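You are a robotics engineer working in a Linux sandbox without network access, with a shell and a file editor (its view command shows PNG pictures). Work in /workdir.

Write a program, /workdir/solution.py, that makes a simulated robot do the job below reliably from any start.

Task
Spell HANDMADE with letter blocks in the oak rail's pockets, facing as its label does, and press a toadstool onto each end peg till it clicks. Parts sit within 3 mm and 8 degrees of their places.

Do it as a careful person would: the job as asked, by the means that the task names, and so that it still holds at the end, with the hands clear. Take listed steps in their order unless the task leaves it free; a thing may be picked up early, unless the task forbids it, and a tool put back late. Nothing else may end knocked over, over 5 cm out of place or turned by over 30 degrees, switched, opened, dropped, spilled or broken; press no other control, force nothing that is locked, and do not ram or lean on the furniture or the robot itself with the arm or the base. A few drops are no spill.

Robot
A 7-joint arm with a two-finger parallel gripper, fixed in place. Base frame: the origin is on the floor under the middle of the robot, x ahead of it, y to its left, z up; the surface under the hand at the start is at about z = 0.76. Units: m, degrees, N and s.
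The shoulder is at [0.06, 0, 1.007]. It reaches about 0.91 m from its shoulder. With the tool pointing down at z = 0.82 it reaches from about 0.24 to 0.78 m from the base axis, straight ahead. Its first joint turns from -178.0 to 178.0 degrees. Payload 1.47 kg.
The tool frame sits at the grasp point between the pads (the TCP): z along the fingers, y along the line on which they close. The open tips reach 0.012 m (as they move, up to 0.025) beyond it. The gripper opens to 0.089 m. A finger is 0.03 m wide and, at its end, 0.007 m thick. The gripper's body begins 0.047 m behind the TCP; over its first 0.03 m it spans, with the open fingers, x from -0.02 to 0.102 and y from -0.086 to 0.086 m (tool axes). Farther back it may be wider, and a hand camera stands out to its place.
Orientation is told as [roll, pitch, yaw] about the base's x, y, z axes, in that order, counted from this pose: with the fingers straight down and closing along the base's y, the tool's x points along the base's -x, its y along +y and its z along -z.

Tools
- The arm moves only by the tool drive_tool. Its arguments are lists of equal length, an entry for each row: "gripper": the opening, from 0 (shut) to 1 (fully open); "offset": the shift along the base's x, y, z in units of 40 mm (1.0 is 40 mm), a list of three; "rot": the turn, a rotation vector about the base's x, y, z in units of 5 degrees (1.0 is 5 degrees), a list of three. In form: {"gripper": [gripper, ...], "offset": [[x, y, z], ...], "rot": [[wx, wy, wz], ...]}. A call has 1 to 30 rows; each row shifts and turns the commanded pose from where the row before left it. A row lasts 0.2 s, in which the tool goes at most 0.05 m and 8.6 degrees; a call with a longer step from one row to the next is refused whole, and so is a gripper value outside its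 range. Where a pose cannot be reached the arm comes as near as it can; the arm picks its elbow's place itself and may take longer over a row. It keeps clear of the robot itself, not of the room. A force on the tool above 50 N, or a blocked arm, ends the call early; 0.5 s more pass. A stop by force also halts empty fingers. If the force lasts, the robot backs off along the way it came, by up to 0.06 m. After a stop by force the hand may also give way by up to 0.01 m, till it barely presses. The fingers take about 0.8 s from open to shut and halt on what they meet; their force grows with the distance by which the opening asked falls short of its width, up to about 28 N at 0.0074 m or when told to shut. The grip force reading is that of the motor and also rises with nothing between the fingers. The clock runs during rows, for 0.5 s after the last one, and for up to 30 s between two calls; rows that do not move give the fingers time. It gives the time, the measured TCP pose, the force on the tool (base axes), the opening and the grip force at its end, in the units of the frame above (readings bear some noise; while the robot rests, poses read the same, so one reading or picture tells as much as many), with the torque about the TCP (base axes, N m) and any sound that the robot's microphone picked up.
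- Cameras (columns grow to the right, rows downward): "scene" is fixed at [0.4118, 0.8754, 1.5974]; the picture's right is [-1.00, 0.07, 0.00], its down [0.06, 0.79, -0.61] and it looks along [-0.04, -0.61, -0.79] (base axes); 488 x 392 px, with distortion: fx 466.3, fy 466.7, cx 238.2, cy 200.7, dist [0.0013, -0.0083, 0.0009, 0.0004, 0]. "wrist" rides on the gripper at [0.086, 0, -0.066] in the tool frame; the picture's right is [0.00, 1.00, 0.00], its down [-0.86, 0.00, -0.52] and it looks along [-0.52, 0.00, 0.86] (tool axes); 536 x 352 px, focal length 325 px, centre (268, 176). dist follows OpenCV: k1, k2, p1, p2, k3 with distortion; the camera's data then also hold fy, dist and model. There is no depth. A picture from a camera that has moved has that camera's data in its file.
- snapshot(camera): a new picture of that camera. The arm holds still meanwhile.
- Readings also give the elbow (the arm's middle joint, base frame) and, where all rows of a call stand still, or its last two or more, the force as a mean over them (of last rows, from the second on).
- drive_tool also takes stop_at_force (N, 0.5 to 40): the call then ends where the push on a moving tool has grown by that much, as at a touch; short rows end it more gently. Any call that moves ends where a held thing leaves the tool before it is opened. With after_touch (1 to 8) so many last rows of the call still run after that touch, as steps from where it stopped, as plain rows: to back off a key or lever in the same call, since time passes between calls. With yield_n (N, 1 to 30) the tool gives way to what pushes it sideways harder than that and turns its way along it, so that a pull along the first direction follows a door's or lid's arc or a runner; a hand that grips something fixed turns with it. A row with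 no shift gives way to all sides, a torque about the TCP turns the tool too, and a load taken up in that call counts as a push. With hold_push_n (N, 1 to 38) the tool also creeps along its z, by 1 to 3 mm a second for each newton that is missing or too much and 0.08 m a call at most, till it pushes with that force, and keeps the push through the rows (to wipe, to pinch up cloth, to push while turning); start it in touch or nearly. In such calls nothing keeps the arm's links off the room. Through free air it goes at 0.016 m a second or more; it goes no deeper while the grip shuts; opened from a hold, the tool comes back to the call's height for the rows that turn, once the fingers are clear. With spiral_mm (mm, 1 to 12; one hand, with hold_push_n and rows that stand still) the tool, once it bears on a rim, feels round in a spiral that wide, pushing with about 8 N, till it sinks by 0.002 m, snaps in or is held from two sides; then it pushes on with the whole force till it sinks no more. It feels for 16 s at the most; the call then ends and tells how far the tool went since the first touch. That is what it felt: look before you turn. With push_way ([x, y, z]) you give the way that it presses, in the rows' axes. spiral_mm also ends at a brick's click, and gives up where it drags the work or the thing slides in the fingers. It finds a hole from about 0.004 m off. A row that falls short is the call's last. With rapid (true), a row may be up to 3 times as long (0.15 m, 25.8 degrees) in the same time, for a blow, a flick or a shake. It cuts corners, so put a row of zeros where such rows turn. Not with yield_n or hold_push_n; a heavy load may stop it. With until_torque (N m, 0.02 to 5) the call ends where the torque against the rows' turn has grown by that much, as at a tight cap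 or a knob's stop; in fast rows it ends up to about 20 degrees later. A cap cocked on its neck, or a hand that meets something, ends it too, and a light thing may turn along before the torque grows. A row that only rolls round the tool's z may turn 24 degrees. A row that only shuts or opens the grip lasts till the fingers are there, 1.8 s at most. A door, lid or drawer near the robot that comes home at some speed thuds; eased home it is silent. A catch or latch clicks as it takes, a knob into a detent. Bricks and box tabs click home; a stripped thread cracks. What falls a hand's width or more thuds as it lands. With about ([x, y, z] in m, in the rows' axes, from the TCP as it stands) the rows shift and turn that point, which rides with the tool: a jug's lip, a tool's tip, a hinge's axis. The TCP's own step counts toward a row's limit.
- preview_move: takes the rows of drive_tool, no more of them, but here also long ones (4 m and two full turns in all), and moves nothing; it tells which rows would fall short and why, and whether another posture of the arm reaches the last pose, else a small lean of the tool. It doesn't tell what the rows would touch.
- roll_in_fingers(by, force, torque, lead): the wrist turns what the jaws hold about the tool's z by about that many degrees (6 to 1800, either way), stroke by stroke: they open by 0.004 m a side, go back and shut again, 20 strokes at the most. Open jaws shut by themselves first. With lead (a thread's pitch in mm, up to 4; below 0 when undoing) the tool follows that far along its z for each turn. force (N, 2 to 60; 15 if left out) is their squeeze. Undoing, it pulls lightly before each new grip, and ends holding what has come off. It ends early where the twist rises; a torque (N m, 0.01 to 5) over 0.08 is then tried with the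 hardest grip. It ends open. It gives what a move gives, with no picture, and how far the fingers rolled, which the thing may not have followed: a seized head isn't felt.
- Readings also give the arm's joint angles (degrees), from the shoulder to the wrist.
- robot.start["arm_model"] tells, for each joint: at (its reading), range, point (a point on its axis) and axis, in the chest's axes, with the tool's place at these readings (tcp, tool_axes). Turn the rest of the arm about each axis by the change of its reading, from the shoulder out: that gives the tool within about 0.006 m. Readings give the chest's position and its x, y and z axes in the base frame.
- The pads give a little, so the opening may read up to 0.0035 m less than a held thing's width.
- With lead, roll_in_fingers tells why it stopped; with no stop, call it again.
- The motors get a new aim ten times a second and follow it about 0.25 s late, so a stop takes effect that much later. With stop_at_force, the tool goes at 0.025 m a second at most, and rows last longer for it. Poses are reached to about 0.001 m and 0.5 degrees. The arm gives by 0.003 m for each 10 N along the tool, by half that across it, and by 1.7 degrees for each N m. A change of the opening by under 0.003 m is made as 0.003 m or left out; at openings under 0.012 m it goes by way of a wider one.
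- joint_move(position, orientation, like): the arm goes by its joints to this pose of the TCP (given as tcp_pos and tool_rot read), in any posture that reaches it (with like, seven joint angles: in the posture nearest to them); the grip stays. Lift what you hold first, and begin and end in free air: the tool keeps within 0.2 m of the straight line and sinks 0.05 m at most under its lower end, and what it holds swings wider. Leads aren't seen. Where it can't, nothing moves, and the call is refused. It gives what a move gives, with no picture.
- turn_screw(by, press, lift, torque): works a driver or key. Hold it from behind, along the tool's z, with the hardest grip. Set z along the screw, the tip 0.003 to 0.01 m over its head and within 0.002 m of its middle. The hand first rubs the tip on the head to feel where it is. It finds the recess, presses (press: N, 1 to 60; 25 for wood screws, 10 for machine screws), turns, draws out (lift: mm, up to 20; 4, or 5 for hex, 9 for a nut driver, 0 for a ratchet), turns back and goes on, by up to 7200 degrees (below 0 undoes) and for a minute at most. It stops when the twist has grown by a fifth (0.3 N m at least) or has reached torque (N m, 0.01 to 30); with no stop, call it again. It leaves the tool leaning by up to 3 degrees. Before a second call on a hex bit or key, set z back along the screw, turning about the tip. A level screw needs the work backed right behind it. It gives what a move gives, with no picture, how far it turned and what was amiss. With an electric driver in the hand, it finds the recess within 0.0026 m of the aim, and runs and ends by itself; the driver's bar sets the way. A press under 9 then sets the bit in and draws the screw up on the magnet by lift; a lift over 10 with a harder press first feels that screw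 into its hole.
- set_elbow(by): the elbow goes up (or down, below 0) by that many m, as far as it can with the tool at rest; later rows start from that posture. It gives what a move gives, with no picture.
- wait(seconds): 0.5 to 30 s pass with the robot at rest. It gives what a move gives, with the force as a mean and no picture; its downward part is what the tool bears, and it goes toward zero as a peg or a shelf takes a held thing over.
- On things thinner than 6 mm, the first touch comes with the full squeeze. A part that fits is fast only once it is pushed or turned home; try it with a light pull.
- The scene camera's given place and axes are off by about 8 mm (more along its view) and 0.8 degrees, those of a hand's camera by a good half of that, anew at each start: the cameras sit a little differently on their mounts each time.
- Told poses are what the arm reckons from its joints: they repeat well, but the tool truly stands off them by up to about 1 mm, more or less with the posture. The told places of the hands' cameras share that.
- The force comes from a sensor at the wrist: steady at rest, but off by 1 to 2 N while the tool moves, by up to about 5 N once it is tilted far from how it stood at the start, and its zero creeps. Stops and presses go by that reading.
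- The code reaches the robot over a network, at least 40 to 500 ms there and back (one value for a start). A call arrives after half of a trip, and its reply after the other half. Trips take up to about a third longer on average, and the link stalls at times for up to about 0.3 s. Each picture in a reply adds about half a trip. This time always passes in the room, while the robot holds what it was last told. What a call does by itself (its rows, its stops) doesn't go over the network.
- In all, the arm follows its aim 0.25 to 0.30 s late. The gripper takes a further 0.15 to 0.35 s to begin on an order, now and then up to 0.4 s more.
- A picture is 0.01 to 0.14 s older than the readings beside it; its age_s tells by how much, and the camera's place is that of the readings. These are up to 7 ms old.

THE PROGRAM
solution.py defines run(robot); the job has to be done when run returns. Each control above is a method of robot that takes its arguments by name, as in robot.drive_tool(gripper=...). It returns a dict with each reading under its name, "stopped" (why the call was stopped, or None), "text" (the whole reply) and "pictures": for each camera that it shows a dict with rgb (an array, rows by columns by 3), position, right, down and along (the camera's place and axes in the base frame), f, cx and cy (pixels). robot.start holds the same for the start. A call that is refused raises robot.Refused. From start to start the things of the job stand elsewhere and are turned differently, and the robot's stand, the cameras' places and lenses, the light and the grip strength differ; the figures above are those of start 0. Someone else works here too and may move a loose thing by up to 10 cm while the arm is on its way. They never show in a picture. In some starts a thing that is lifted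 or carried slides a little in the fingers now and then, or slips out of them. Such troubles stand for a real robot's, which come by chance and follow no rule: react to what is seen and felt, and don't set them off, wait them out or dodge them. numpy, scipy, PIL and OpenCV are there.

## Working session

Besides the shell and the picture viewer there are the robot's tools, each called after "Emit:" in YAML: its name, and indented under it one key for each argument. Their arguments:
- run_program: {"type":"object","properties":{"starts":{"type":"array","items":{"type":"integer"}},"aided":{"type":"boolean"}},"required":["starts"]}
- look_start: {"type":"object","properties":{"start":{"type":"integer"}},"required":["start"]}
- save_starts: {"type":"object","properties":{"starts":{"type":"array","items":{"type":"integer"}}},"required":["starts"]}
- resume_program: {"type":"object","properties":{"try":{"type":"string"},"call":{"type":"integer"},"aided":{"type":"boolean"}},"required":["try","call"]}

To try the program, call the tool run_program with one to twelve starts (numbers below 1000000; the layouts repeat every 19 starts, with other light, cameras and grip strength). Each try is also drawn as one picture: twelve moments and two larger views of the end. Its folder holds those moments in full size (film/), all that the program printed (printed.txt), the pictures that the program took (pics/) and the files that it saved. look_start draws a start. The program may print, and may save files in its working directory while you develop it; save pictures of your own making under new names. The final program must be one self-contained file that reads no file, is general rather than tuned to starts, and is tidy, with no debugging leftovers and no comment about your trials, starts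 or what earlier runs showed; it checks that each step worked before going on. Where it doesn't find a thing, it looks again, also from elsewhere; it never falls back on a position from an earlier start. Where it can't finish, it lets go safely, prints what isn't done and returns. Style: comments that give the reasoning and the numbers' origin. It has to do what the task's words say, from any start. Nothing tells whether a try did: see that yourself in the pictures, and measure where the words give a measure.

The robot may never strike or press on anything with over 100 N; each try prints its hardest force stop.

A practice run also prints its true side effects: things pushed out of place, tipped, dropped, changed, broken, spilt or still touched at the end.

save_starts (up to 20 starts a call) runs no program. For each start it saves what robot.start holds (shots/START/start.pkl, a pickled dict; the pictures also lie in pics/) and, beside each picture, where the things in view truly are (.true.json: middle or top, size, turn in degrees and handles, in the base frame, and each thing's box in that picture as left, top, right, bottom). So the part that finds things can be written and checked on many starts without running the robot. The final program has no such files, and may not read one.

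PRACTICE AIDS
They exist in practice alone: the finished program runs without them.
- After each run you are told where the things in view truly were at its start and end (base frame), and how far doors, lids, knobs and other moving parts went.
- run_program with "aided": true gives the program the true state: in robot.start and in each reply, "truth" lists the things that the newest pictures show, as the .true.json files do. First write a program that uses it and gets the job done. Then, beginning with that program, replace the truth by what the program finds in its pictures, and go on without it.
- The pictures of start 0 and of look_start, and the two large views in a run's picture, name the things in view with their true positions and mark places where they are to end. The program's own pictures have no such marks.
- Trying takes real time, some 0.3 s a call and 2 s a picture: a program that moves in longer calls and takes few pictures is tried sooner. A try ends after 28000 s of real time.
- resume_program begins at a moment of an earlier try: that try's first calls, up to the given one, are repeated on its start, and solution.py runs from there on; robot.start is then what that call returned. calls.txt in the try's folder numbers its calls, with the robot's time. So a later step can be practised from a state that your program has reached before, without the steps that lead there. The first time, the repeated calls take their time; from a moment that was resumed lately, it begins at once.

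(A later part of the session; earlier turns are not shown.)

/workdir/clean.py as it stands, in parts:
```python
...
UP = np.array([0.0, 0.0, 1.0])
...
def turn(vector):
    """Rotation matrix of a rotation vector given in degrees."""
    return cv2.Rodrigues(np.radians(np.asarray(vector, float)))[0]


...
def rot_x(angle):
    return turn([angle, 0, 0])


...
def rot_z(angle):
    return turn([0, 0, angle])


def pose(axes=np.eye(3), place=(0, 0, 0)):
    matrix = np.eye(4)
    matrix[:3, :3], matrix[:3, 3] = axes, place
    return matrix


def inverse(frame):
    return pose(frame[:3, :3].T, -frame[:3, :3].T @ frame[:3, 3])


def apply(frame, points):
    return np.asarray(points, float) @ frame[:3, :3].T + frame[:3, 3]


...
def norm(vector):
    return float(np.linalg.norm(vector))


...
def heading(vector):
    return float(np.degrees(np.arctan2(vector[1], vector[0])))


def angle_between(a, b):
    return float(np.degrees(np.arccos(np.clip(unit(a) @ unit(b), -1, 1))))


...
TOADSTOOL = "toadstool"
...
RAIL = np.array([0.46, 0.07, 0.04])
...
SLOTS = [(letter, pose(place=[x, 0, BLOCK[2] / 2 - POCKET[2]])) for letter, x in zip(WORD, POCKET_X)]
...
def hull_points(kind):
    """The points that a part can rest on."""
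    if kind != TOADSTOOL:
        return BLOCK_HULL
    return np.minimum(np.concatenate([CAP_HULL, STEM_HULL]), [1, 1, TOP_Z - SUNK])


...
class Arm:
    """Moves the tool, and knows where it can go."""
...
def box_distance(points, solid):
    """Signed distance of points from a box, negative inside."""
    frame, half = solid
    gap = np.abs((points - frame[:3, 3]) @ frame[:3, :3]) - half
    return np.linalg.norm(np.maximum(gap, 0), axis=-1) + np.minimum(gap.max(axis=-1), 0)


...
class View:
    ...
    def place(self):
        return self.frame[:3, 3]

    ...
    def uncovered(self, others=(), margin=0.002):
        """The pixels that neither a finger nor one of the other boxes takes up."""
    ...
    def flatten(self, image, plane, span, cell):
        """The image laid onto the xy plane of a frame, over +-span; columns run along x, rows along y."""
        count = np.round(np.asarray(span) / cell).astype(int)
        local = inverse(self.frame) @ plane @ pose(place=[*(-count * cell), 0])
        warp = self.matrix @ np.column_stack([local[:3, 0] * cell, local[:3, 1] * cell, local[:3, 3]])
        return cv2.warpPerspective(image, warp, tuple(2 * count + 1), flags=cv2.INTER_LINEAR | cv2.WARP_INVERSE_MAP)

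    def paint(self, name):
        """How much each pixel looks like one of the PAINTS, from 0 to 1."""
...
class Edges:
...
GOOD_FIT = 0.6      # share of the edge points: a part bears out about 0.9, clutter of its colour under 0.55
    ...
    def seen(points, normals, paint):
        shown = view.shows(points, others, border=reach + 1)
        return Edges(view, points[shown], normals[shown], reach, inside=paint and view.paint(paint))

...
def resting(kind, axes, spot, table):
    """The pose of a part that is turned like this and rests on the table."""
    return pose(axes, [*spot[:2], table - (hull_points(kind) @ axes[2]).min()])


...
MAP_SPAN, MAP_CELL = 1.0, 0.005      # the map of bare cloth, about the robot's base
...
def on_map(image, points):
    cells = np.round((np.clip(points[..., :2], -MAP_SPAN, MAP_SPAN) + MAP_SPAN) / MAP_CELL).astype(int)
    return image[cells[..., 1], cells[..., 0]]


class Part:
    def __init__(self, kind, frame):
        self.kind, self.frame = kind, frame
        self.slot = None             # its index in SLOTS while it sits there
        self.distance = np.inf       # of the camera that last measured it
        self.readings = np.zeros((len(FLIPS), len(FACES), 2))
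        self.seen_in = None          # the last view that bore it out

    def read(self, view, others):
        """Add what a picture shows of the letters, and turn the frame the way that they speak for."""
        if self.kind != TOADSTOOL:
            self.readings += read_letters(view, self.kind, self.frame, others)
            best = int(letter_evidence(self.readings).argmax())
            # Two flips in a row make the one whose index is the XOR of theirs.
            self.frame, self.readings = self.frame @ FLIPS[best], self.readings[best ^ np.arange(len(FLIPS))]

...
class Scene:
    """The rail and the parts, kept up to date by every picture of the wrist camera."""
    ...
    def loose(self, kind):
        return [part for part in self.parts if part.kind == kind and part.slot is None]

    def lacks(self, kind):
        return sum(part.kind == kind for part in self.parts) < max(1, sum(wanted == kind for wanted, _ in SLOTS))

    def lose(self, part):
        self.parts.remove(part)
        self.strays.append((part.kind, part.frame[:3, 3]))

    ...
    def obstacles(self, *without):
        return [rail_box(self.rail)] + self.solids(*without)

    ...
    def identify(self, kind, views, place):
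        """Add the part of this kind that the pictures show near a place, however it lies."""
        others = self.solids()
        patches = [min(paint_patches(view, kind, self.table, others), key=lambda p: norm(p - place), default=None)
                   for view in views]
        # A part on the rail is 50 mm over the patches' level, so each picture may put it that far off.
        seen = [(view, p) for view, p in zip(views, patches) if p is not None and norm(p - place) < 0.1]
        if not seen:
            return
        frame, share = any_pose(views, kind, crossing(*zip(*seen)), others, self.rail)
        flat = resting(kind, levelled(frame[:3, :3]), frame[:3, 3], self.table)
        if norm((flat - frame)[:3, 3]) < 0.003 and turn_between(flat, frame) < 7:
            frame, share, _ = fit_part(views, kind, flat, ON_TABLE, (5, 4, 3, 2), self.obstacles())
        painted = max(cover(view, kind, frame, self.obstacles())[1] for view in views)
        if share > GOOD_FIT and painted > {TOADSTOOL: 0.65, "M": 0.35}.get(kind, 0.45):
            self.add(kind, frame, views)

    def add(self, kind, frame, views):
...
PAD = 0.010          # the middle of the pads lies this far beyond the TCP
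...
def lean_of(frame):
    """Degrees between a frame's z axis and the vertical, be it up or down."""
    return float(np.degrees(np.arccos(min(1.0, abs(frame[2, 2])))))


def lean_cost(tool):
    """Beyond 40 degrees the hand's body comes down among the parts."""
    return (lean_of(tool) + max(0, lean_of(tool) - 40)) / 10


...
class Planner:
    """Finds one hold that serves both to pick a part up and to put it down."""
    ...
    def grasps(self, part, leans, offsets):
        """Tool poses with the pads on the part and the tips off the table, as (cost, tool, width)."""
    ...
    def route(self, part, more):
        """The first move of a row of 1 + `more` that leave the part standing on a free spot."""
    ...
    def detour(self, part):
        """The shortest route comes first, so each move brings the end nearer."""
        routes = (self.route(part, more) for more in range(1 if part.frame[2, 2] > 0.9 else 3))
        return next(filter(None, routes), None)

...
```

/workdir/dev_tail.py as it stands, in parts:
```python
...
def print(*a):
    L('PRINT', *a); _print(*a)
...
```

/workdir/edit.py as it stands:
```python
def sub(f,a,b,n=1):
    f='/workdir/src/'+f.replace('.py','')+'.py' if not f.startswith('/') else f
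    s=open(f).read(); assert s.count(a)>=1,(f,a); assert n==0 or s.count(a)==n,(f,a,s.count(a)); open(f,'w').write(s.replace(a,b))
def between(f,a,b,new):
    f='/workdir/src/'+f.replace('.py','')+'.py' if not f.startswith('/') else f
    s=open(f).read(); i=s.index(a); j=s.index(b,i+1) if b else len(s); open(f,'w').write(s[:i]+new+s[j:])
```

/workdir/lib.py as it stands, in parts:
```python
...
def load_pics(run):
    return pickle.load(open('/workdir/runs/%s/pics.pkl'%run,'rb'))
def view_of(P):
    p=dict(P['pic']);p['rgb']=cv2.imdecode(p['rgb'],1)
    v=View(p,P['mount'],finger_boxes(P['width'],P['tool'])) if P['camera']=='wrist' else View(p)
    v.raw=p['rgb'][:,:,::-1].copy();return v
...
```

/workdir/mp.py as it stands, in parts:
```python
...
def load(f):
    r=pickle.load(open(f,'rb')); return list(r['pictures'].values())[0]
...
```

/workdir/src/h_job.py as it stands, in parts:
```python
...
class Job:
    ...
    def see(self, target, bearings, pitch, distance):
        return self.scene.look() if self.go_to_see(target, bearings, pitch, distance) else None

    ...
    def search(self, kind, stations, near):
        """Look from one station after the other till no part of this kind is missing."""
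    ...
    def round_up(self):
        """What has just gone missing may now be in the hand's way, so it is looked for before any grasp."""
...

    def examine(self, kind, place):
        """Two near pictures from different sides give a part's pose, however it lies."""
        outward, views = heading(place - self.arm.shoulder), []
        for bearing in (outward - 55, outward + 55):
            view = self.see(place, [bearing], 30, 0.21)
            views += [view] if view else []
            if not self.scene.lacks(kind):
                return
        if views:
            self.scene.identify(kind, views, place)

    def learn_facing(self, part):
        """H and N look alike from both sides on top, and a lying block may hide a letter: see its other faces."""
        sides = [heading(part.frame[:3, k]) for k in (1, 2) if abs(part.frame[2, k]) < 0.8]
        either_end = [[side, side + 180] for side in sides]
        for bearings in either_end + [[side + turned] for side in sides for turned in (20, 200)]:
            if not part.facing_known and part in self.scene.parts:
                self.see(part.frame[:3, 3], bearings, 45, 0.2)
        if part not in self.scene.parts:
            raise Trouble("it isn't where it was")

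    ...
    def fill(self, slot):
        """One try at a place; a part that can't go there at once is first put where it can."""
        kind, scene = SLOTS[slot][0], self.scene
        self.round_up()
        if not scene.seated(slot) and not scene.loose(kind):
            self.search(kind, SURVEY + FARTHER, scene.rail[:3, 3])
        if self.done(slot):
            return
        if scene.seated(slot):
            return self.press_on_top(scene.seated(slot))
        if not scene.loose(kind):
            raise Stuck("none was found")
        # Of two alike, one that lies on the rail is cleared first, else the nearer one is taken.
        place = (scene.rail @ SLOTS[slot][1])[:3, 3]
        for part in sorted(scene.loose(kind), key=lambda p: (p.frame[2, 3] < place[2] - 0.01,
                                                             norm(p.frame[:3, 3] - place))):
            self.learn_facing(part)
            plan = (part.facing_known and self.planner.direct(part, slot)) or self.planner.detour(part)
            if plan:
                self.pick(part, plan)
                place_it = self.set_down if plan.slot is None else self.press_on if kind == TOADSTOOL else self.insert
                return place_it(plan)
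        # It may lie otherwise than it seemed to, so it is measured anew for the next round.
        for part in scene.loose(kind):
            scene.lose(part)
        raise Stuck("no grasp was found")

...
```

View /workdir/v/a.png

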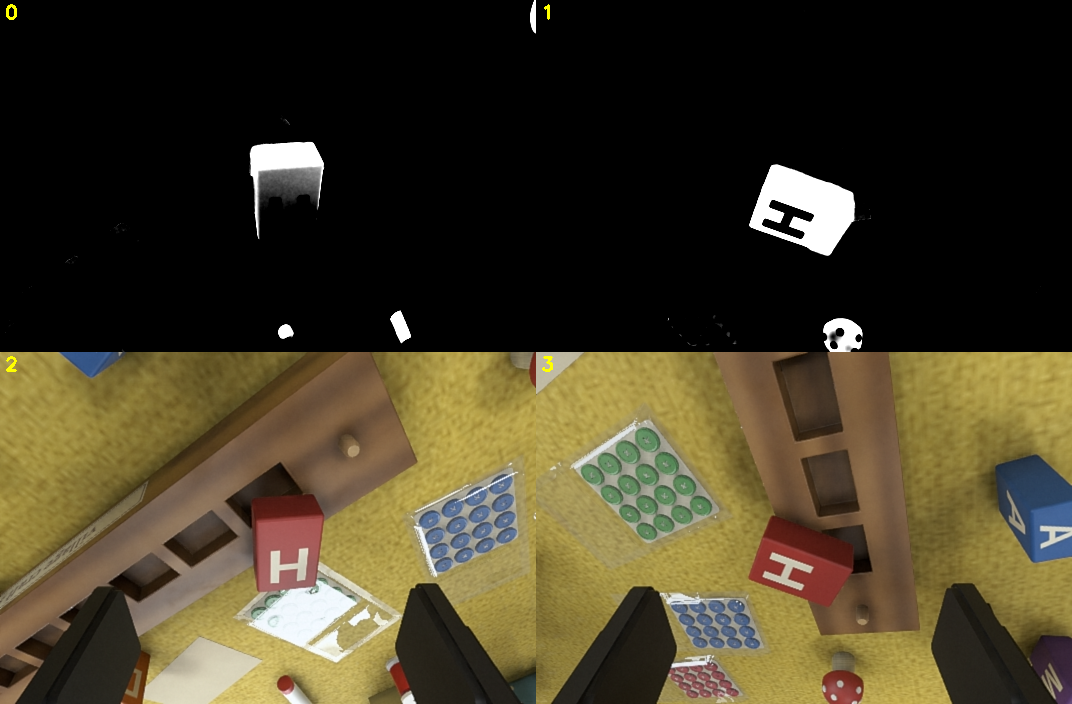

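```bash
cd /workdir && cat src/a3_paints.py && sed -n 1,130p src/c_view.py
```

```text
# Paints as (hue from, to, softness), (saturation for 0, for 1), (value for 0, for 1). The spans reach
# from the lit top faces to the side faces, which the cloth tints yellow. Paint only proposes a block:
# its letter has to be read too. F and W aren't in the word, but they stand in the hand's way.
PAINTS = {
    "H": ((-2, 17, 6), (0.45, 0.58), (0.06, 0.12)),
    "A": ((195, 230, 15), (0.15, 0.28), (0.05, 0.10)),
    "N": ((72, 130, 12), (0.2, 0.3), (0.05, 0.10)),
    "D": ((21, 28, 3), (0.56, 0.66), (0.10, 0.18)),
    "M": ((262, 325, 20), (0.18, 0.28), (0.05, 0.10)),
    "E": ((-35, 7, 8), (0.10, 0.2), (0.15, 0.25)),
    "F": ((150, 186, 10), (0.2, 0.32), (0.05, 0.10)),
    "W": ((0, 360, 1), (0.8, 0.7), (0.36, 0.26)),
    TOADSTOOL: ((-4, 14, 6), (0.35, 0.48), (0.08, 0.15)),
    "stem": ((20, 60, 15), (0.56, 0.46), (0.15, 0.25)),
    "wood": ((20, 36, 5), (0.12, 0.25), (0.05, 0.12)),
    "cloth": ((42, 62, 3), (0.40, 0.50), (0.1, 0.2)),
}
# Overexposure cuts off the red of the two lightest paints, and it turns black to grey.
OVEREXPOSED = {
    "D": ((21, 39, 3), (0.40, 0.52), (0.94, 0.98)),
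    "E": ((-55, 7, 8), (0.05, 0.12), (0.94, 0.98)),
    "W": ((0, 360, 1), (0.45, 0.35), (0.50, 0.42)),
}

# Middle lines of the letters' strokes in mm, as printed 15 mm tall on a block's top.
STROKES = {
    "H": [[(-4.7, -8), (-4.7, 8)], [(4.7, -8), (4.7, 8)], [(-4.7, 0.3), (4.7, 0.3)]],
    "A": [[(-5.9, -8), (-0.3, 7.5), (0.3, 7.5), (5.9, -8)], [(-3.5, -2.7), (3.5, -2.7)]],
    "N": [[(-4.8, -8), (-4.8, 7.5), (-4.2, 7.5), (4.2, -7.5), (4.8, -7.5), (4.8, 8)]],
    "D": [[(-4.6, -6.3), (-4.6, 6.3), (0.5, 6.3), (3.8, 4.8), (5.4, 1.5), (5.4, -1.5), (3.8, -4.8), (0.5, -6.3),
           (-4.6, -6.3)]],
    "M": [[(-6.2, -8), (-6.2, 7.5), (-4.8, 7.5), (0, -7), (4.8, 7.5), (6.2, 7.5), (6.2, -8)]],
    "E": [[(4.6, 6.3), (-4.2, 6.3), (-4.2, -6.3), (4.8, -6.3)], [(-4.2, 0.2), (4.0, 0.2)]],
    "F": [[(4.2, 6.3), (-3.9, 6.3), (-3.9, -8)], [(-3.9, -0.3), (3.8, -0.3)]],
    "W": [[(-8.6, 8), (-4.4, -7.5), (0, 7.2), (4.4, -7.5), (8.6, 8)]],
}
GLYPH_CELL, GLYPH_HALF = 0.00075, 12      # a letter's drawing has 25 x 25 cells


def draw_glyph(strokes):
    fine = 8 * 0.001 / GLYPH_CELL          # pixels per mm: drawn eight times finer, then shrunk
    side = (2 * GLYPH_HALF + 1) * 8
    canvas = np.zeros((side, side), np.uint8)
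    lines = [np.round(np.array(line) * fine + side / 2).astype(np.int32) for line in strokes]
    cv2.polylines(canvas, lines, False, 255, int(2.8 * fine))
    canvas[abs(np.arange(side) - side / 2) > 7.5 * fine] = 0
    small = cv2.resize(canvas.astype(np.float32) / 255, None, fx=1 / 8, fy=1 / 8, interpolation=cv2.INTER_AREA)
    return cv2.GaussianBlur(small, (0, 0), 1.0)


GLYPHS = {letter: draw_glyph(strokes) for letter, strokes in STROKES.items()}
# The lettered faces as (plane, size of the letter against the one on top).
FACES = ((pose(place=[0, 0, BLOCK[2] / 2]), 1.0), (pose(rot_x(90), [0, -BLOCK[1] / 2, 0.0045]), 1.57))
# A block's outline is the same after each of these turns; only its letters tell them apart.
FLIPS = [pose(axes) for axes in (np.eye(3), rot_z(180), rot_x(180), rot_y(180))]


# ---------------------------------------------------------------- pictures

CLOTH = np.array([1.165, 1.0, 0.47])   # the cloth's colour over its green; serves as white balance


def ramp(values, zero, one):
    return np.clip((values - zero) / (one - zero), 0, 1)


def box_distance(points, solid):
    """Signed distance of points from a box, negative inside."""
    frame, half = solid
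    gap = np.abs((points - frame[:3, 3]) @ frame[:3, :3]) - half
    return np.linalg.norm(np.maximum(gap, 0), axis=-1) + np.minimum(gap.max(axis=-1), 0)


def balanced(rgb):
    """The picture without its colour cast.

    A cast can turn the cloth from hue 46 to orange or to lime, so it is first sought widely.
    It is then measured again without the greens and without what is overexposed."""
    gains, value = np.ones(3, np.float32), rgb.max(axis=2)
    for greenest, brightest in ((110, np.inf), (64, 0.97)):
        hue, saturation, _ = cv2.split(cv2.cvtColor(rgb * gains, cv2.COLOR_RGB2HSV))
        cloth = (hue > 36) & (hue < greenest) & (saturation > 0.35) & (value > 0.25) & (value < brightest)
        if cloth.sum() > 2000:
            seen = np.median(rgb[cloth], axis=0)
            gains = np.float32(CLOTH * seen[1] / seen)
    return rgb * gains


class View:
    """One picture with its camera's pose, and the fingers that stand in it."""

    def __init__(self, picture, mount=np.eye(4), fingers=()):
        u, _, vt = np.linalg.svd(np.array([picture[key] for key in ("right", "down", "along")]).T)
        self.told = pose(u @ vt, picture["position"])
        self.frame = self.told @ mount
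        self.fingers = list(fingers)
        self.focal = picture["f"]
        self.matrix = np.array([[self.focal, 0, picture["cx"]],
                                [0, picture.get("fy", self.focal), picture["cy"]], [0, 0, 1]])
        rgb = np.asarray(picture["rgb"], np.float32) / 255
        if picture.get("dist") is not None:
            rgb = cv2.undistort(rgb, self.matrix, np.asarray(picture["dist"], float))
        self.size = np.array(rgb.shape[1::-1])
        # The lens blurs in linear light, so only there does an edge's steepest point stay put.
        self.light = cv2.GaussianBlur(rgb ** 2.2, (0, 0), 0.7)
        smooth = cv2.GaussianBlur(rgb, (0, 0), 0.6)
        self.rgb = balanced(smooth)
        # The value is that before balancing, so that 1 means overexposed.
        self.hsv = np.dstack([cv2.cvtColor(self.rgb, cv2.COLOR_RGB2HSV)[..., :2], smooth.max(axis=2)])
        # White ink on any of the paints stands out in the weakest colour channel.
        self.ink = np.log(self.rgb.min(axis=2) + 0.06)
        self.masks = {}

    @property
    def place(self):
        return self.frame[:3, 3]

    def project(self, points):
        rays = ((points - self.place) @ self.frame[:3, :3]) @ self.matrix.T
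        return rays[..., :2] / np.maximum(rays[..., 2:], 1e-3)

    def rays(self, pixels):
        pixels = np.asarray(pixels, float)
        flat = np.concatenate([pixels, np.ones_like(pixels[..., :1])], axis=-1)
        return unit(flat @ np.linalg.inv(self.matrix).T @ self.frame[:3, :3].T)

    def on_level(self, pixels, height):
        rays = self.rays(pixels)
        return self.place + rays * (height - self.place[2]) / np.minimum(rays[..., 2:], -0.05)

    @staticmethod
    def sample(image, pixels):
        flat = np.clip(pixels, -10, 2000).astype(np.float32).reshape(-1, pixels.shape[-2], 2)
        values = cv2.remap(image, flat, None, cv2.INTER_LINEAR, borderMode=cv2.BORDER_REPLICATE)
        return values.reshape(pixels.shape[:-1] + image.shape[2:])

    def shows(self, points, others=(), border=3.0, margin=0.0012):
        """Which points lie in the picture and are not hidden by a finger or one of the other boxes."""
        pixels = self.project(points)
        shown = ((pixels > border) & (pixels < self.size - 1 - border)).all(axis=-1)
        shown &= (points - self.place) @ self.frame[:3, 2] > 0.03
        for frame, half in self.fingers + list(others):
            start = (self.place - frame[:3, 3]) @ frame[:3, :3]
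            way = (points - self.place) @ frame[:3, :3] + 1e-12
            low, high = (-half - margin - start) / way, (half + margin - start) / way
            enter, leave = np.minimum(low, high).max(axis=-1), np.maximum(low, high).min(axis=-1)
            shown &= ~((enter < leave) & (enter < 1) & (leave > 0))
        return shown

    def uncovered(self, others=(), margin=0.002):
        """The pixels that neither a finger nor one of the other boxes takes up."""
        mask = np.ones(self.size[::-1], np.float32)
        for frame, half in self.fingers + list(others):
            corners = apply(frame, CORNERS * (half + margin))
            if ((corners - self.place) @ self.frame[:3, 2]).min() > 0.005:
                cv2.fillConvexPoly(mask, cv2.convexHull(self.project(corners).astype(np.int32)), 0)
        return mask

    def flatten(self, image, plane, span, cell):
        """The image laid onto the xy plane of a frame, over +-span; columns run along x, rows along y."""
        count = np.round(np.asarray(span) / cell).astype(int)
        local = inverse(self.frame) @ plane @ pose(place=[*(-count * cell), 0])
        warp = self.matrix @ np.column_stack([local[:3, 0] * cell, local[:3, 1] * cell, local[:3, 3]])
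        return cv2.warpPerspective(image, warp, tuple(2 * count + 1), flags=cv2.INTER_LINEAR | cv2.WARP_INVERSE_MAP)

    def paint(self, name):
        """How much each pixel looks like one of the PAINTS, from 0 to 1."""
        def likeness(hues, saturations, values):
            (hue_from, hue_to, soft), (hue, saturation, value) = hues, cv2.split(self.hsv)
            off = abs((hue - (hue_from + hue_to) / 2 + 180) % 360 - 180) - (hue_to - hue_from) / 2
            return np.float32(ramp(off, soft, 0) * ramp(saturation, *saturations) * ramp(value, *values))

        if name not in self.masks:
            self.masks[name] = np.max([likeness(*looks[name]) for looks in (PAINTS, OVEREXPOSED) if name in looks], 0)
        return self.masks[name]


class Edges:
    """Where a picture shows the edges of a model.

    Each model point comes with the outward normal of the plane through its edge and the
    camera. `offsets` is how many pixels further out the edge was seen, and `gradients` how
    many pixels the point goes outward per metre that it moves."""

    def __init__(self, view, points, normals, reach, inside=None, darker=None):
        self.points = points
        self.painted = inside is not None
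```

```bash
cd /workdir && ls shots | head -30 | tr '\n' ' '; grep -l "no grasp was found" runs/*/log.txt | tr '\n' ' '; cat > stuck.py <<'E'
"""Collect the recorded 'no grasp' states."""
from lib import *
import re
cases=[]
for f in sorted(glob.glob('runs/*/log.txt')):
    run=f.split('/')[1]
    if run<'021' or not glob.glob('runs/%s/pics.pkl'%run): continue
    L=open(f).read().split('\n'); P=None; seen=set()
    for i,l in enumerate(L):
        if 'no grasp was found' in l:
            kind=l.split()[1][:-1]
            n=max(int(m.split()[1]) for m in L[:i] if m.startswith('  PIC '))
            P=P or load_pics(run); Q=P[n]
            parts=[(k,fr,s) for k,fr,s,h in Q['parts']]
            j=max(k for k in range(i) if L[k].startswith('  PIC '))
            for m in L[j:i]:
                if 'IDENTIFIED' in m or 'NEW' in m:
                    a,b=re.findall(r'\[(.*?)\]',m)[:2]
                    parts.append((m.split()[1],Q['rail']@pose(turn(np.array(b.split(),float)),np.array(a.split(),float)/1000),None))
            key=(kind,sum(s is not None for _,_,s in parts)>=6)
            if key in seen: continue
            seen.add(key)
            table=Q['rail'][2,3]-RAIL[2]; cloth=np.zeros((401,401),bool)
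            for R in P[2:n+1]:
                if R['camera']!='wrist': continue
                view=view_of(dict(R,mount=Q['mount'])); bare = view.paint("cloth") * view.uncovered()
                ahead = view.flatten(bare, pose(place=UP * table), [MAP_SPAN] * 2, MAP_CELL) > 0.5
                cells = np.arange(len(ahead)) * MAP_CELL - MAP_SPAN
                cloth |= ahead & (np.hypot(cells - view.place[0], cells[:, None] - view.place[1]) < 0.45)
            cases.append(dict(run=run,n=n,kind=kind,parts=parts,rail=Q['rail'],table=table,cloth=cloth)); print(run,n,kind)
pickle.dump(cases,open('stuck.pkl','wb'))
E
python3 stuck.py
```

```text
0 1 10 11 114 12 13 14 15 16 17 18 19 2 20 200 201 202 203 204 205 206 207 208 209 210 211 212 213 214 runs/011_start37/log.txt runs/015_start10/log.txt runs/015_start2/log.txt runs/015_start4/log.txt runs/015_start8/log.txt runs/017_start2/log.txt runs/017_start4/log.txt runs/018_start5/log.txt runs/018_start7/log.txt runs/019_start13/log.txt runs/019_start7/log.txt runs/039_start10/log.txt runs/039_start5/log.txt runs/040_start4/log.txt runs/041_start15/log.txt runs/041_start17/log.txt runs/041_start6/log.txt 039_start10 39 toadstool
039_start5 67 toadstool
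040_start4 65 toadstool
041_start15 73 N
041_start15 129 N
041_start17 20 H
041_start6 104 toadstool
```

```bash
cd /workdir && sed -i "s/run<'021'/run<'015'/" stuck.py && python3 stuck.py 2>&1 | tail -22 && python3 - <<'E'
from edit import sub
sub('g_plan', '''# Shifts of the tool along its x and z for awkward grasps: off to one side, or with the very tips.
OFFSETS = ((0, 0), (0.007, 0), (-0.007, 0), (0, -0.007))
''', '''# Ways to bend a grasp, as shifts along the tool's x and z and turns about them. For awkward places: off
# to one side or with the very tips. For the worst: askew as well, so that the jaws turn the part as they shut.
PLAIN = ((0, 0, 0, 0),)
AWKWARD = PLAIN + ((0.007, 0, 0, 0), (-0.007, 0, 0, 0), (0, -0.007, 0, 0))
ASKEW = tuple((x, z, *skew) for x, z, _, _ in AWKWARD for skew in ((11, 0), (-11, 0), (0, 11), (0, -11)))
''')
sub('g_plan', "def grasps(self, part, leans, offsets):", "def grasps(self, part, leans, bends):")
sub('g_plan', "for (closing, width, pad), lean, (x, z) in itertools.product(closings, leans, offsets):", "for (closing, width, pad), lean, (x, z, roll, twist) in itertools.product(closings, leans, bends):")
sub('g_plan', '''            tool = pose(np.column_stack([np.cross(closing, along), closing, along]), pad - PAD * along)
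            # 2.5 mm nearer to the camera, a block's far edge is in the picture too.
            tool = tool @ pose(place=[x - 0.0025 * (part.kind != TOADSTOOL), 0, z])
''', '''            tool = pose(np.column_stack([np.cross(closing, along), closing, along]) @ turn([roll, 0, twist]), pad)
            # 2.5 mm nearer to the camera, a block's far edge is in the picture too.
            tool = tool @ pose(place=[x - 0.0025 * (part.kind != TOADSTOOL), 0, z - PAD])
''')
sub('g_plan', "range(-30, 31, 5), [(0, 0)])", "range(-30, 31, 5), PLAIN)")
sub('g_plan', "def route(self, part, more):", "def route(self, part, more, bends=AWKWARD):")
sub('g_plan', "range(-70, 71, 5), OFFSETS)", "range(-70, 71, 5), bends)")
sub('g_plan', '''        routes = (self.route(part, more) for more in range(1 if part.frame[2, 2] > 0.9 else 3))
''', '''        routes = (self.route(part, more, bends) for bends in (AWKWARD, ASKEW)
                  for more in range(1 if part.frame[2, 2] > 0.9 else 3))
''')
E
cat > t52.py <<'E'
from lib import *
import re,multiprocessing as mp
cases=pickle.load(open('stuck.pkl','rb'))
class R: pass
def one(c):
    st=int(re.search(r'start(\d+)',c['run']).group(1))
    r=R(); r.start=pickle.load(open('shots/%d/start.pkl'%(st%19),'rb'))
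    arm=Arm(r); arm.could_go=lambda *a: True
    sc=Scene(arm); sc.rail=c['rail']; sc.table=c['table']; sc.cloth=c['cloth']
    for k,f,s in c['parts']:
        p=Part(k,f); p.slot=s; sc.parts.append(p)
    pl=Planner(arm,sc); out=[]
    for part in sc.loose(c['kind']):
        t=time.time(); plan=pl.detour(part); rel=inverse(sc.rail)@part.frame
        out.append('%s %d %s at %s tilt %.0f -> %s (%.0fs)'%(c['run'],c['n'],c['kind'],np.round(rel[:3,3]*1000),angle_between(part.frame[:3,2],UP),
            None if plan is None else 'w %.3f open %.3f lean %.0f skew %.0f'%(plan.width,plan.opening,lean_of(part.frame@plan.hold),np.degrees(np.arcsin(abs(plan.hold[2,1])) if c['kind']==TOADSTOOL else np.arccos(abs(plan.hold[:3,1]).max().clip(0,1)))),time.time()-t))
    return '\n'.join(out)
with mp.Pool(4) as p: print('\n'.join(p.map(one,cases)))
E
python3 t52.py
```

```text
015_start10 177 H
015_start2 52 H
015_start4 47 toadstool
015_start8 69 H
017_start2 56 toadstool
017_start4 75 toadstool
018_start5 116 toadstool
018_start7 47 toadstool
019_start13 21 A
019_start7 48 toadstool
039_start10 39 toadstool
039_start5 67 toadstool
040_start4 65 toadstool
041_start15 73 N
041_start15 129 N
041_start17 20 H
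041_start6 104 toadstool
015_start10 177 H at [-164.   -0.   20.] tilt 88 -> w 0.022 open 0.038 lean 5 skew 0 (3s)

015_start4 47 toadstool at [-300. -151.  -18.] tilt 120 -> w 0.022 open 0.034 lean 20 skew 0 (3s)

017_start2 56 toadstool at [132. -73. -21.] tilt 72 -> None (20s)
017_start4 75 toadstool at [101. -55. -20.] tilt 180 -> None (49s)
018_start5 116 toadstool at [-238.   -2.  -17.] tilt 118 -> None (18s)
018_start5 116 toadstool at [-211.    7.  -12.] tilt 70 -> None (26s)
018_start7 47 toadstool at [173. -81. -16.] tilt 0 -> w 0.038 open 0.054 lean 0 skew 0 (19s)
018_start7 47 toadstool at [-203.    0.   23.] tilt 0 -> w 0.038 open 0.054 lean 0 skew 0 (11s)
019_start13 21 A at [166. -70. -15.] tilt 0 -> w 0.034 open 0.050 lean 0 skew 0 (5s)
019_start13 21 A at [-141. -111.  -15.] tilt 0 -> w 0.034 open 0.050 lean 0 skew 0 (3s)
019_start7 48 toadstool at [175. -79. -16.] tilt 0 -> w 0.038 open 0.054 lean 0 skew 0 (19s)
019_start7 48 toadstool at [-203.    0.   23.] tilt 0 -> w 0.038 open 0.054 lean 0 skew 0 (10s)
039_start10 39 toadstool at [-203.    0.   23.] tilt 0 -> w 0.038 open 0.054 lean 0 skew 0 (7s)
039_start10 39 toadstool at [-345.  -65.  -22.] tilt 72 -> w 0.038 open 0.054 lean 15 skew 9 (7s)
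039_start5 67 toadstool at [203.   0.  23.] tilt 0 -> w 0.038 open 0.054 lean 0 skew 0 (8s)
039_start5 67 toadstool at [-45. -54. -18.] tilt 119 -> None (26s)
040_start4 65 toadstool at [311. -28. -16.] tilt 0 -> None (58s)
041_start15 73 N at [-45.  63. -29.] tilt 90 -> w 0.050 open 0.062 lean 5 skew 11 (2s)
041_start15 129 N at [-46.  64. -29.] tilt 90 -> w 0.050 open 0.066 lean 5 skew 11 (3s)
041_start17 20 H at [-209.  -72.  -15.] tilt 180 -> w 0.034 open 0.042 lean 0 skew 11 (30s)
041_start6 104 toadstool at [-203.    0.   23.] tilt 0 -> w 0.038 open 0.054 lean 0 skew 0 (10s)
041_start6 104 toadstool at [-272. -115.  -18.] tilt 123 -> None (6s)
```

```bash
cd /workdir && nproc && python3 - <<'E'
from edit import sub
sub('g_plan', "for skew in ((11, 0), (-11, 0), (0, 11), (0, -11)))", "for skew in ((0, 0), (11, 0), (-11, 0), (0, 11), (0, -11)))")
sub('g_plan', "for a in range(0, 360, 180 if slanted else 20) for width, z in handles]", "for a in range(0, 360, 180 if slanted and bends != ASKEW else 20) for width, z in handles]")
sub('g_plan', "yield lean_cost(tool) + 300 * np.hypot(x, z), tool, width", "yield lean_cost(tool) + 300 * np.hypot(x, z) + np.hypot(roll, twist) / 4, tool, width")
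E
time python3 t52.py | grep -v "203.    0\|203.   0"
```

```text
2
015_start10 177 H at [-164.   -0.   20.] tilt 88 -> w 0.022 open 0.038 lean 5 skew 0 (4s)

015_start4 47 toadstool at [-300. -151.  -18.] tilt 120 -> w 0.022 open 0.034 lean 20 skew 0 (4s)

017_start2 56 toadstool at [132. -73. -21.] tilt 72 -> None (50s)
017_start4 75 toadstool at [101. -55. -20.] tilt 180 -> None (63s)
018_start5 116 toadstool at [-238.   -2.  -17.] tilt 118 -> None (79s)
018_start5 116 toadstool at [-211.    7.  -12.] tilt 70 -> None (94s)
018_start7 47 toadstool at [173. -81. -16.] tilt 0 -> w 0.038 open 0.054 lean 0 skew 0 (9s)
019_start13 21 A at [166. -70. -15.] tilt 0 -> w 0.034 open 0.050 lean 0 skew 0 (5s)
019_start13 21 A at [-141. -111.  -15.] tilt 0 -> w 0.034 open 0.050 lean 0 skew 0 (3s)
019_start7 48 toadstool at [175. -79. -16.] tilt 0 -> w 0.038 open 0.054 lean 0 skew 0 (19s)
039_start10 39 toadstool at [-345.  -65.  -22.] tilt 72 -> w 0.038 open 0.054 lean 15 skew 9 (11s)
039_start5 67 toadstool at [-45. -54. -18.] tilt 119 -> None (89s)
040_start4 65 toadstool at [311. -28. -16.] tilt 0 -> None (94s)
041_start15 73 N at [-45.  63. -29.] tilt 90 -> w 0.050 open 0.062 lean 5 skew 11 (5s)
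041_start15 129 N at [-46.  64. -29.] tilt 90 -> w 0.050 open 0.066 lean 5 skew 11 (4s)
041_start17 20 H at [-209.  -72.  -15.] tilt 180 -> w 0.034 open 0.042 lean 0 skew 11 (37s)
041_start6 104 toadstool at [-272. -115.  -18.] tilt 123 -> w 0.022 open 0.038 lean 35 skew 6 (17s)
real	3m7.090s
user	5m37.121s
sys	0m0.089s
```

```bash
cd /workdir && cat > late.py <<'E'
from lib import *
cases=[]
for f in sorted(glob.glob('runs/041*/log.txt')):
    run=f.split('/')[1]; L=open(f).read().split('\n'); P=load_pics(run)
    i=next(i for i,l in enumerate(L) if l.startswith('FILL 8'))
    n=max(int(m.split()[1]) for m in L[:i] if m.startswith('  PIC ')); Q=P[n]
    table=Q['rail'][2,3]-RAIL[2]; cloth=np.zeros((401,401),bool)
    for R in P[2:n+1]:
        if R['camera']!='wrist': continue
        view=view_of(dict(R,mount=Q['mount'])); bare = view.paint("cloth") * view.uncovered()
        ahead = view.flatten(bare, pose(place=UP * table), [MAP_SPAN] * 2, MAP_CELL) > 0.5
        cells = np.arange(len(ahead)) * MAP_CELL - MAP_SPAN
        cloth |= ahead & (np.hypot(cells - view.place[0], cells[:, None] - view.place[1]) < 0.45)
    cases.append(dict(run=run,n=n,parts=[(k,fr,s) for k,fr,s,h in Q['parts']],rail=Q['rail'],table=table,cloth=cloth))
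pickle.dump(cases,open('late.pkl','wb'))
E
python3 late.py; cat > t53.py <<'E'
from lib import *
import re,multiprocessing as mp
cases=pickle.load(open('late.pkl','rb'))
class R: pass
def one(seed):
    rng=np.random.default_rng(seed); c=cases[seed%len(cases)]
    st=int(re.search(r'start(\d+)',c['run']).group(1))
    r=R(); r.start=pickle.load(open('shots/%d/start.pkl'%(st%19),'rb'))
    arm=Arm(r); arm.could_go=lambda *a: True
    sc=Scene(arm); sc.rail=c['rail']; sc.table=c['table']; sc.cloth=c['cloth']
    for k,f,s in c['parts']:
        p=Part(k,f); p.slot=s; sc.parts.append(p)
    pl=Planner(arm,sc); part=sc.loose(TOADSTOOL)[rng.integers(len(sc.loose(TOADSTOOL)))]
    home=part.frame[:3,3]; tilt=rng.choice([180,180,180,71,120])
    for _ in range(200):
        spot=home+rot_z(rng.uniform(0,360))@[rng.uniform(0.04,0.1),0,0]
        f=resting(TOADSTOOL,rot_z(rng.uniform(0,360))@rot_x(tilt),spot,sc.table); pts=apply(f,hull_points(TOADSTOOL))
        if on_map(sc.cloth,pts).all() and min(box_distance(pts,s).min() for s in sc.obstacles(part))>0.002: break
    part.frame=f; t=time.time(); plan=pl.detour(part); rel=inverse(sc.rail)@f
    gap=min(box_distance(pts,s).min() for s in sc.obstacles(part))
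    return '%d %s at %s r %.2f gap %.0f tilt %.0f -> %s (%.0fs)'%(seed,c['run'],np.round(rel[:2,3]*1000),norm((f[:3,3]-arm.shoulder)[:2]),gap*1000,tilt,
            None if plan is None else 'w %.3f open %.3f lean %.0f->%.0f to %.0f'%(plan.width,plan.opening,lean_of(f@plan.hold),lean_of(plan.goal@plan.hold),angle_between(plan.goal[:3,2],UP)),time.time()-t)
with mp.Pool(2) as p:
    for s in p.imap(one,[int(a) for a in sys.argv[1:]] or range(72)): print(s,flush=True)
E
time python3 t53.py > t53.txt; grep -c . t53.txt; grep None t53.txt; awk '{print $NF}' t53.txt | tr -d '()s' | sort -n | tr '\n' ' '
```

```text
72
40 041_start15 at [-395.   57.] r 0.86 gap 143 tilt 71 -> None (5s)
0 1 1 1 1 1 1 1 1 1 1 2 2 2 2 2 3 3 3 3 3 3 3 3 3 3 3 3 3 3 3 3 3 3 3 3 3 3 3 3 3 3 3 3 3 3 3 3 3 3 3 3 3 3 3 3 3 3 3 3 3 3 3 3 4 4 4 5 10 12 19 21 
real	2m1.445s
user	3m57.603s
sys	0m0.122s
```

```bash
cd /workdir && python3 - <<'E'
from edit import sub, between
between('h_job', '    def examine(self', '    def learn_facing(', '''    def examine(self, kind, place):
        """Two near pictures from different sides give a part's pose, however it lies; glare may spoil one."""
        scene, outward, views = self.scene, heading(place - self.arm.shoulder), []
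        for bearing, pitch in ((-55, 30), (55, 30), (0, 5)):
            view = self.see(place, [outward + bearing], pitch, 0.21)
            if not scene.lacks(kind) or (view and any(scene.identify(kind, [view, old], place) for old in views)):
                return
            views += [view] if view else []
        if len(views) == 1:
            scene.identify(kind, views, place)

''')
sub('f_scene', '''        """Add the part of this kind that the pictures show near a place, however it lies."""''', '''        """Add the part of this kind that the pictures show near a place, however it lies; tells whether there is one."""''')
sub('f_scene', '''        if not seen:
            return
''', '''        if not seen:
            return False
''')
sub('f_scene', '''        if share > GOOD_FIT and painted > {TOADSTOOL: 0.65, "M": 0.35}.get(kind, 0.45):
            self.add(kind, frame, views)
''', '''        found = share > GOOD_FIT and painted > {TOADSTOOL: 0.65, "M": 0.35}.get(kind, 0.45)
        if found:
            self.add(kind, frame, views)
        return found
''')
sub('f_scene', '''        """Add the part of this kind that the pictures show near a place, however it lies; tells whether there is one."""''', '''        """Add the part of this kind that the pictures show near a place, however it lies, and tell if they do."""''')
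sub('f_scene', '''        self.seen_in = None          # the last view that bore it out
''', '''        self.seen_in = None          # the last view that bore it out
        self.stuck = False           # whether no grasp was found for it
''')
sub('h_job', '''        kind, scene = SLOTS[slot][0], self.scene
        self.round_up()
''', '''        kind, scene = SLOTS[slot][0], self.scene
        # One that had no grasp may lie otherwise than it seemed to, so it is measured anew.
        for part in scene.loose(kind):
            if part.stuck:
                scene.lose(part)
        self.round_up()
''')
sub('h_job', '''        # It may lie otherwise than it seemed to, so it is measured anew for the next round.
        for part in scene.loose(kind):
            scene.lose(part)
        raise Stuck''', '''            part.stuck = True
        raise Stuck''')
E
./build.sh; awk 'length>120' clean.py; sed -n '/def fill/,/def restore/p' src/h_job.py; sed -n 79,108p runs/041_start17/log.txt | cut -c1-140 | grep -v "railfit"; grep -n "PICK\|PRINT\|DROP\|IDENT\|GONE\|NEW" runs/041_start1/log.txt | sed -n 12,34p | cut -c1-170
```

```text
2074 clean.py
    def fill(self, slot):
        """One try at a place; a part that can't go there at once is first put where it can."""
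        kind, scene = SLOTS[slot][0], self.scene
        # One that had no grasp may lie otherwise than it seemed to, so it is measured anew.
        for part in scene.loose(kind):
            if part.stuck:
                scene.lose(part)
        self.round_up()
        if not scene.seated(slot) and not scene.loose(kind):
            self.search(kind, SURVEY + FARTHER, scene.rail[:3, 3])
        if self.done(slot):
            return
        if scene.seated(slot):
            return self.press_on_top(scene.seated(slot))
        if not scene.loose(kind):
            raise Stuck("none was found")
        # Of two alike, one that lies on the rail is cleared first, else the nearer one is taken.
        place = (scene.rail @ SLOTS[slot][1])[:3, 3]
        for part in sorted(scene.loose(kind), key=lambda p: (p.frame[2, 3] < place[2] - 0.01,
                                                             norm(p.frame[:3, 3] - place))):
            self.learn_facing(part)
            plan = (part.facing_known and self.planner.direct(part, slot)) or self.planner.detour(part)
            if plan:
                self.pick(part, plan)
                place_it = self.set_down if plan.slot is None else self.press_on if kind == TOADSTOOL else self.insert
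                return place_it(plan)
            part.stuck = True
        raise Stuck("no grasp was found")

    def restore(self, kind):
    IDENTIFIED H None [-209.4  -72.   -13.9][179.6  12.5  -0. ] err [ 0.1  1.  -0.5] yaw -34/147 tilt 180/180
    go t=93.8 n=14  tcp [154.7 531.9 885.9] F [0.2, 0.0, -0.3] w 0.0888 J [ 39 -15  33]  
  PIC 18 wrist
    go t=95.9 n=4  tcp [141.5 537.9 885.2] F [0.0, 0.0, -0.1] w 0.0888 J [ 41 -21  18]  
  PIC 19 wrist
    go t=101.8 n=23  tcp [110.4 459.  885.2] F [-0.1, 0.1, 0.1] w 0.0888 J [  95  -51 -119]  
  PIC 20 wrist
PRINT H: no grasp was found
 PUT_BACK
FILL 1 A cpu 20
 SEARCH
    go t=109.6 n=16  tcp [ 108.   519.6 1000.3] F [0.1, -0.1, -0.3] w 0.0888 J [ 81 -10 -47]  
  PIC 21 wrist
 EXAMINE
    go t=112.9 n=10  tcp [116.4 486.4 892.8] F [-0.1, 0.4, 0.0] w 0.0888 J [ 78 -35 -98]  
  PIC 22 wrist
    go t=120.0 n=30  tcp [146.2 480.9 893.2] F [-0.3, -0.2, 0.1] w 0.0888 J [ 39  -9 115]  
    go t=121.2 n=3  tcp [148.1 480.1 893.3] F [0.1, 0.0, -0.1] w 0.0888 J [ 37  -9 130]  
  PIC 23 wrist
    go t=123.8 n=4  tcp [154.8 478.1 999.2] F [-0.3, 0.2, -0.3] w 0.0888 J [ 38 -15 132]  
  PIC 24 wrist
    go t=131.4 n=30  tcp [  99.7  457.5 1065.3] F [0.1, 0.2, -0.2] w 0.0888 J [  59   -1 -110]  
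    go t=133.0 n=5  tcp [  93.   454.5 1074.2] F [0.5, -0.1, 0.0] w 0.0888 J [  62    1 -142]  
  PIC 25 wrist
 PICK A [-216.5  -96.5  -14.3][  -0.1    0.  -174. ] lean 0->0 w 0.022 0.038 tilt 0->0 goal [-110.    0.   13.][0. 0. 0.] 1 cpu 24
38:    NEW E [236.3 -98.2 -15.1][   0.    -0.  -161.3]
56: PICK H [370.3  35.2 -15. ][ -0.    0.  -92.6] lean 0->0 w 0.022 0.038 tilt 0->0 goal [-154.    0.   13.][0. 0. 0.] 0 cpu 15
64:DROP H row 3 of 8
65:PRINT H: it slipped out of the fingers
72:    NEW H [368.8  35.  -15. ][ -0.    0.  -93.1]
76: PICK H [369.9  35.2 -15. ][  0.    0.  -93.7] lean 0->0 w 0.022 0.038 tilt 0->0 goal [-154.    0.   13.][0. 0. 0.] 0 cpu 17
87:DROP H row 1 of 21
88:PRINT H: it slipped out of the fingers
95:    GONE toadstool None [296.1  13.2 -16.4][ 0.  -0.  46.9]
104:    IDENTIFIED H None [321.3  13.1 -22.4][ 66.6  71.  -66.6] err [-1.4  1.2  0.6] yaw -168/162 tilt 90/90
117:    IDENTIFIED toadstool None [280.7 -54.6 -20.7][  11.1 -179.7    0. ] err [-1.6  1.6  0.3] yaw 140/-57 tilt 180/180
118: PICK H [321.2  13.8 -22.6][ 66.5  71.  -66.5] lean 40->50 w 0.022 0.038 tilt 90->0 goal [336.2  43.4 -15. ][  -0.   -0. -180.] None cpu 23
122:    GONE toadstool None [280.7 -54.6 -20.7][  11.1 -179.7    0. ]
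123:PRINT H: things aren't as they were last seen
138:    IDENTIFIED toadstool None [281.2 -54.6 -20.4][  68.  -166.7    0. ] err [-1.3  1.2  0.6] yaw 177/-57 tilt 180/180
139: PICK H [321.6  13.9 -22.4][ 66.4  71.1 -66.5] lean 40->50 w 0.022 0.038 tilt 90->0 goal [336.5  43.2 -15. ][  -0.   -0. -180.] None cpu 26
143:    GONE toadstool None [281.2 -54.6 -20.4][  68.  -166.7    0. ]
144:PRINT H: things aren't as they were last seen
159:    IDENTIFIED toadstool None [280.9 -55.  -20.3][ -20.2 -178.9    0. ] err [-1.8  1.2  0.7] yaw 120/-57 tilt 180/180
160: PICK H [321.1  13.3 -22.1][ 66.3  71.1 -66.4] lean 40->50 w 0.022 0.038 tilt 90->0 goal [336.4  43.3 -15. ][0. 0. 0.] None cpu 30
164:    GONE toadstool None [280.9 -55.  -20.3][ -20.2 -178.9    0. ]
165:PRINT H: things aren't as they were last seen
180:    IDENTIFIED toadstool None [281.1 -55.  -20.6][163.6 -75.   -0. ] err [-1.6  1.   0.4] yaw -96/-57 tilt 180/180
```

```bash
cd /workdir; ls; wc -l src/*.py; cat build.sh; md5sum final_032.py solution.py; ls runs | tail -5
```

```text
build.sh
chk.py
clean.py
dev_tail.py
e.py
edit.py
exp2.py
exp3.py
exp4.py
exp_survey.py
explib.py
fault_drop.py
fault_full.py
fault_mix.py
fault_toad.py
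final_032.py
geo.py
good_010.py
held_cands.pkl
late.pkl
late.py
lg.py
lib.py
montage.py
mp.py
p1.py
p2.py
p3.py
p4.py
pics
runs
shots
show.py
solution.py
src
src_015
src_018
src_019
src_031
src_032
start0
stuck.pkl
stuck.py
t1.py
t10.py
t11.py
t12.py
t13.py
t14.py
t15.py
t16.py
t17.py
t18.py
t19.py
t2.py
t20.py
t21.py
t22.py
t23.py
t24.py
t25.py
t26.py
t27.py
t28.py
t29.py
t3.py
t30.py
t31.py
t32.py
t33.py
t34.py
t35.py
t36.py
t37.py
t38.py
t39.py
t4.py
t40.py
t41.py
t42.py
t43.py
t44.py
t45.py
t46.py
t47.py
t48.py
t49.py
t5.py
t50.py
t51.py
t52.py
t53.py
t53.txt
t6.py
t7.py
t8.py
t9.py
v
   105 src/a2_models.py
    57 src/a3_paints.py
    90 src/a_head.py
   161 src/b_arm.py
   214 src/c_view.py
   151 src/d_rail.py
   287 src/e_parts.py
   255 src/f_scene.py
   261 src/g_plan.py
   493 src/h_job.py
  2074 total
#!/bin/bash
cd /workdir
cat src/a_head.py src/a2_models.py src/a3_paints.py src/b_arm.py src/c_view.py src/d_rail.py src/e_parts.py src/f_scene.py src/g_plan.py src/h_job.py > clean.py
if [ "$1" = clean ]; then cp clean.py solution.py; else cat clean.py dev_tail.py > solution.py; fi
python3 -c "
import ast;ast.parse(open('solution.py').read())"; wc -l clean.py
1a7f0f4a6fb25ef36807838a9a8420d8  final_032.py
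35f3b7f0a1bb2c15bbd1c0471a4f7993  solution.py
041_start5
041_start6
041_start7
041_start9
042_start6
```

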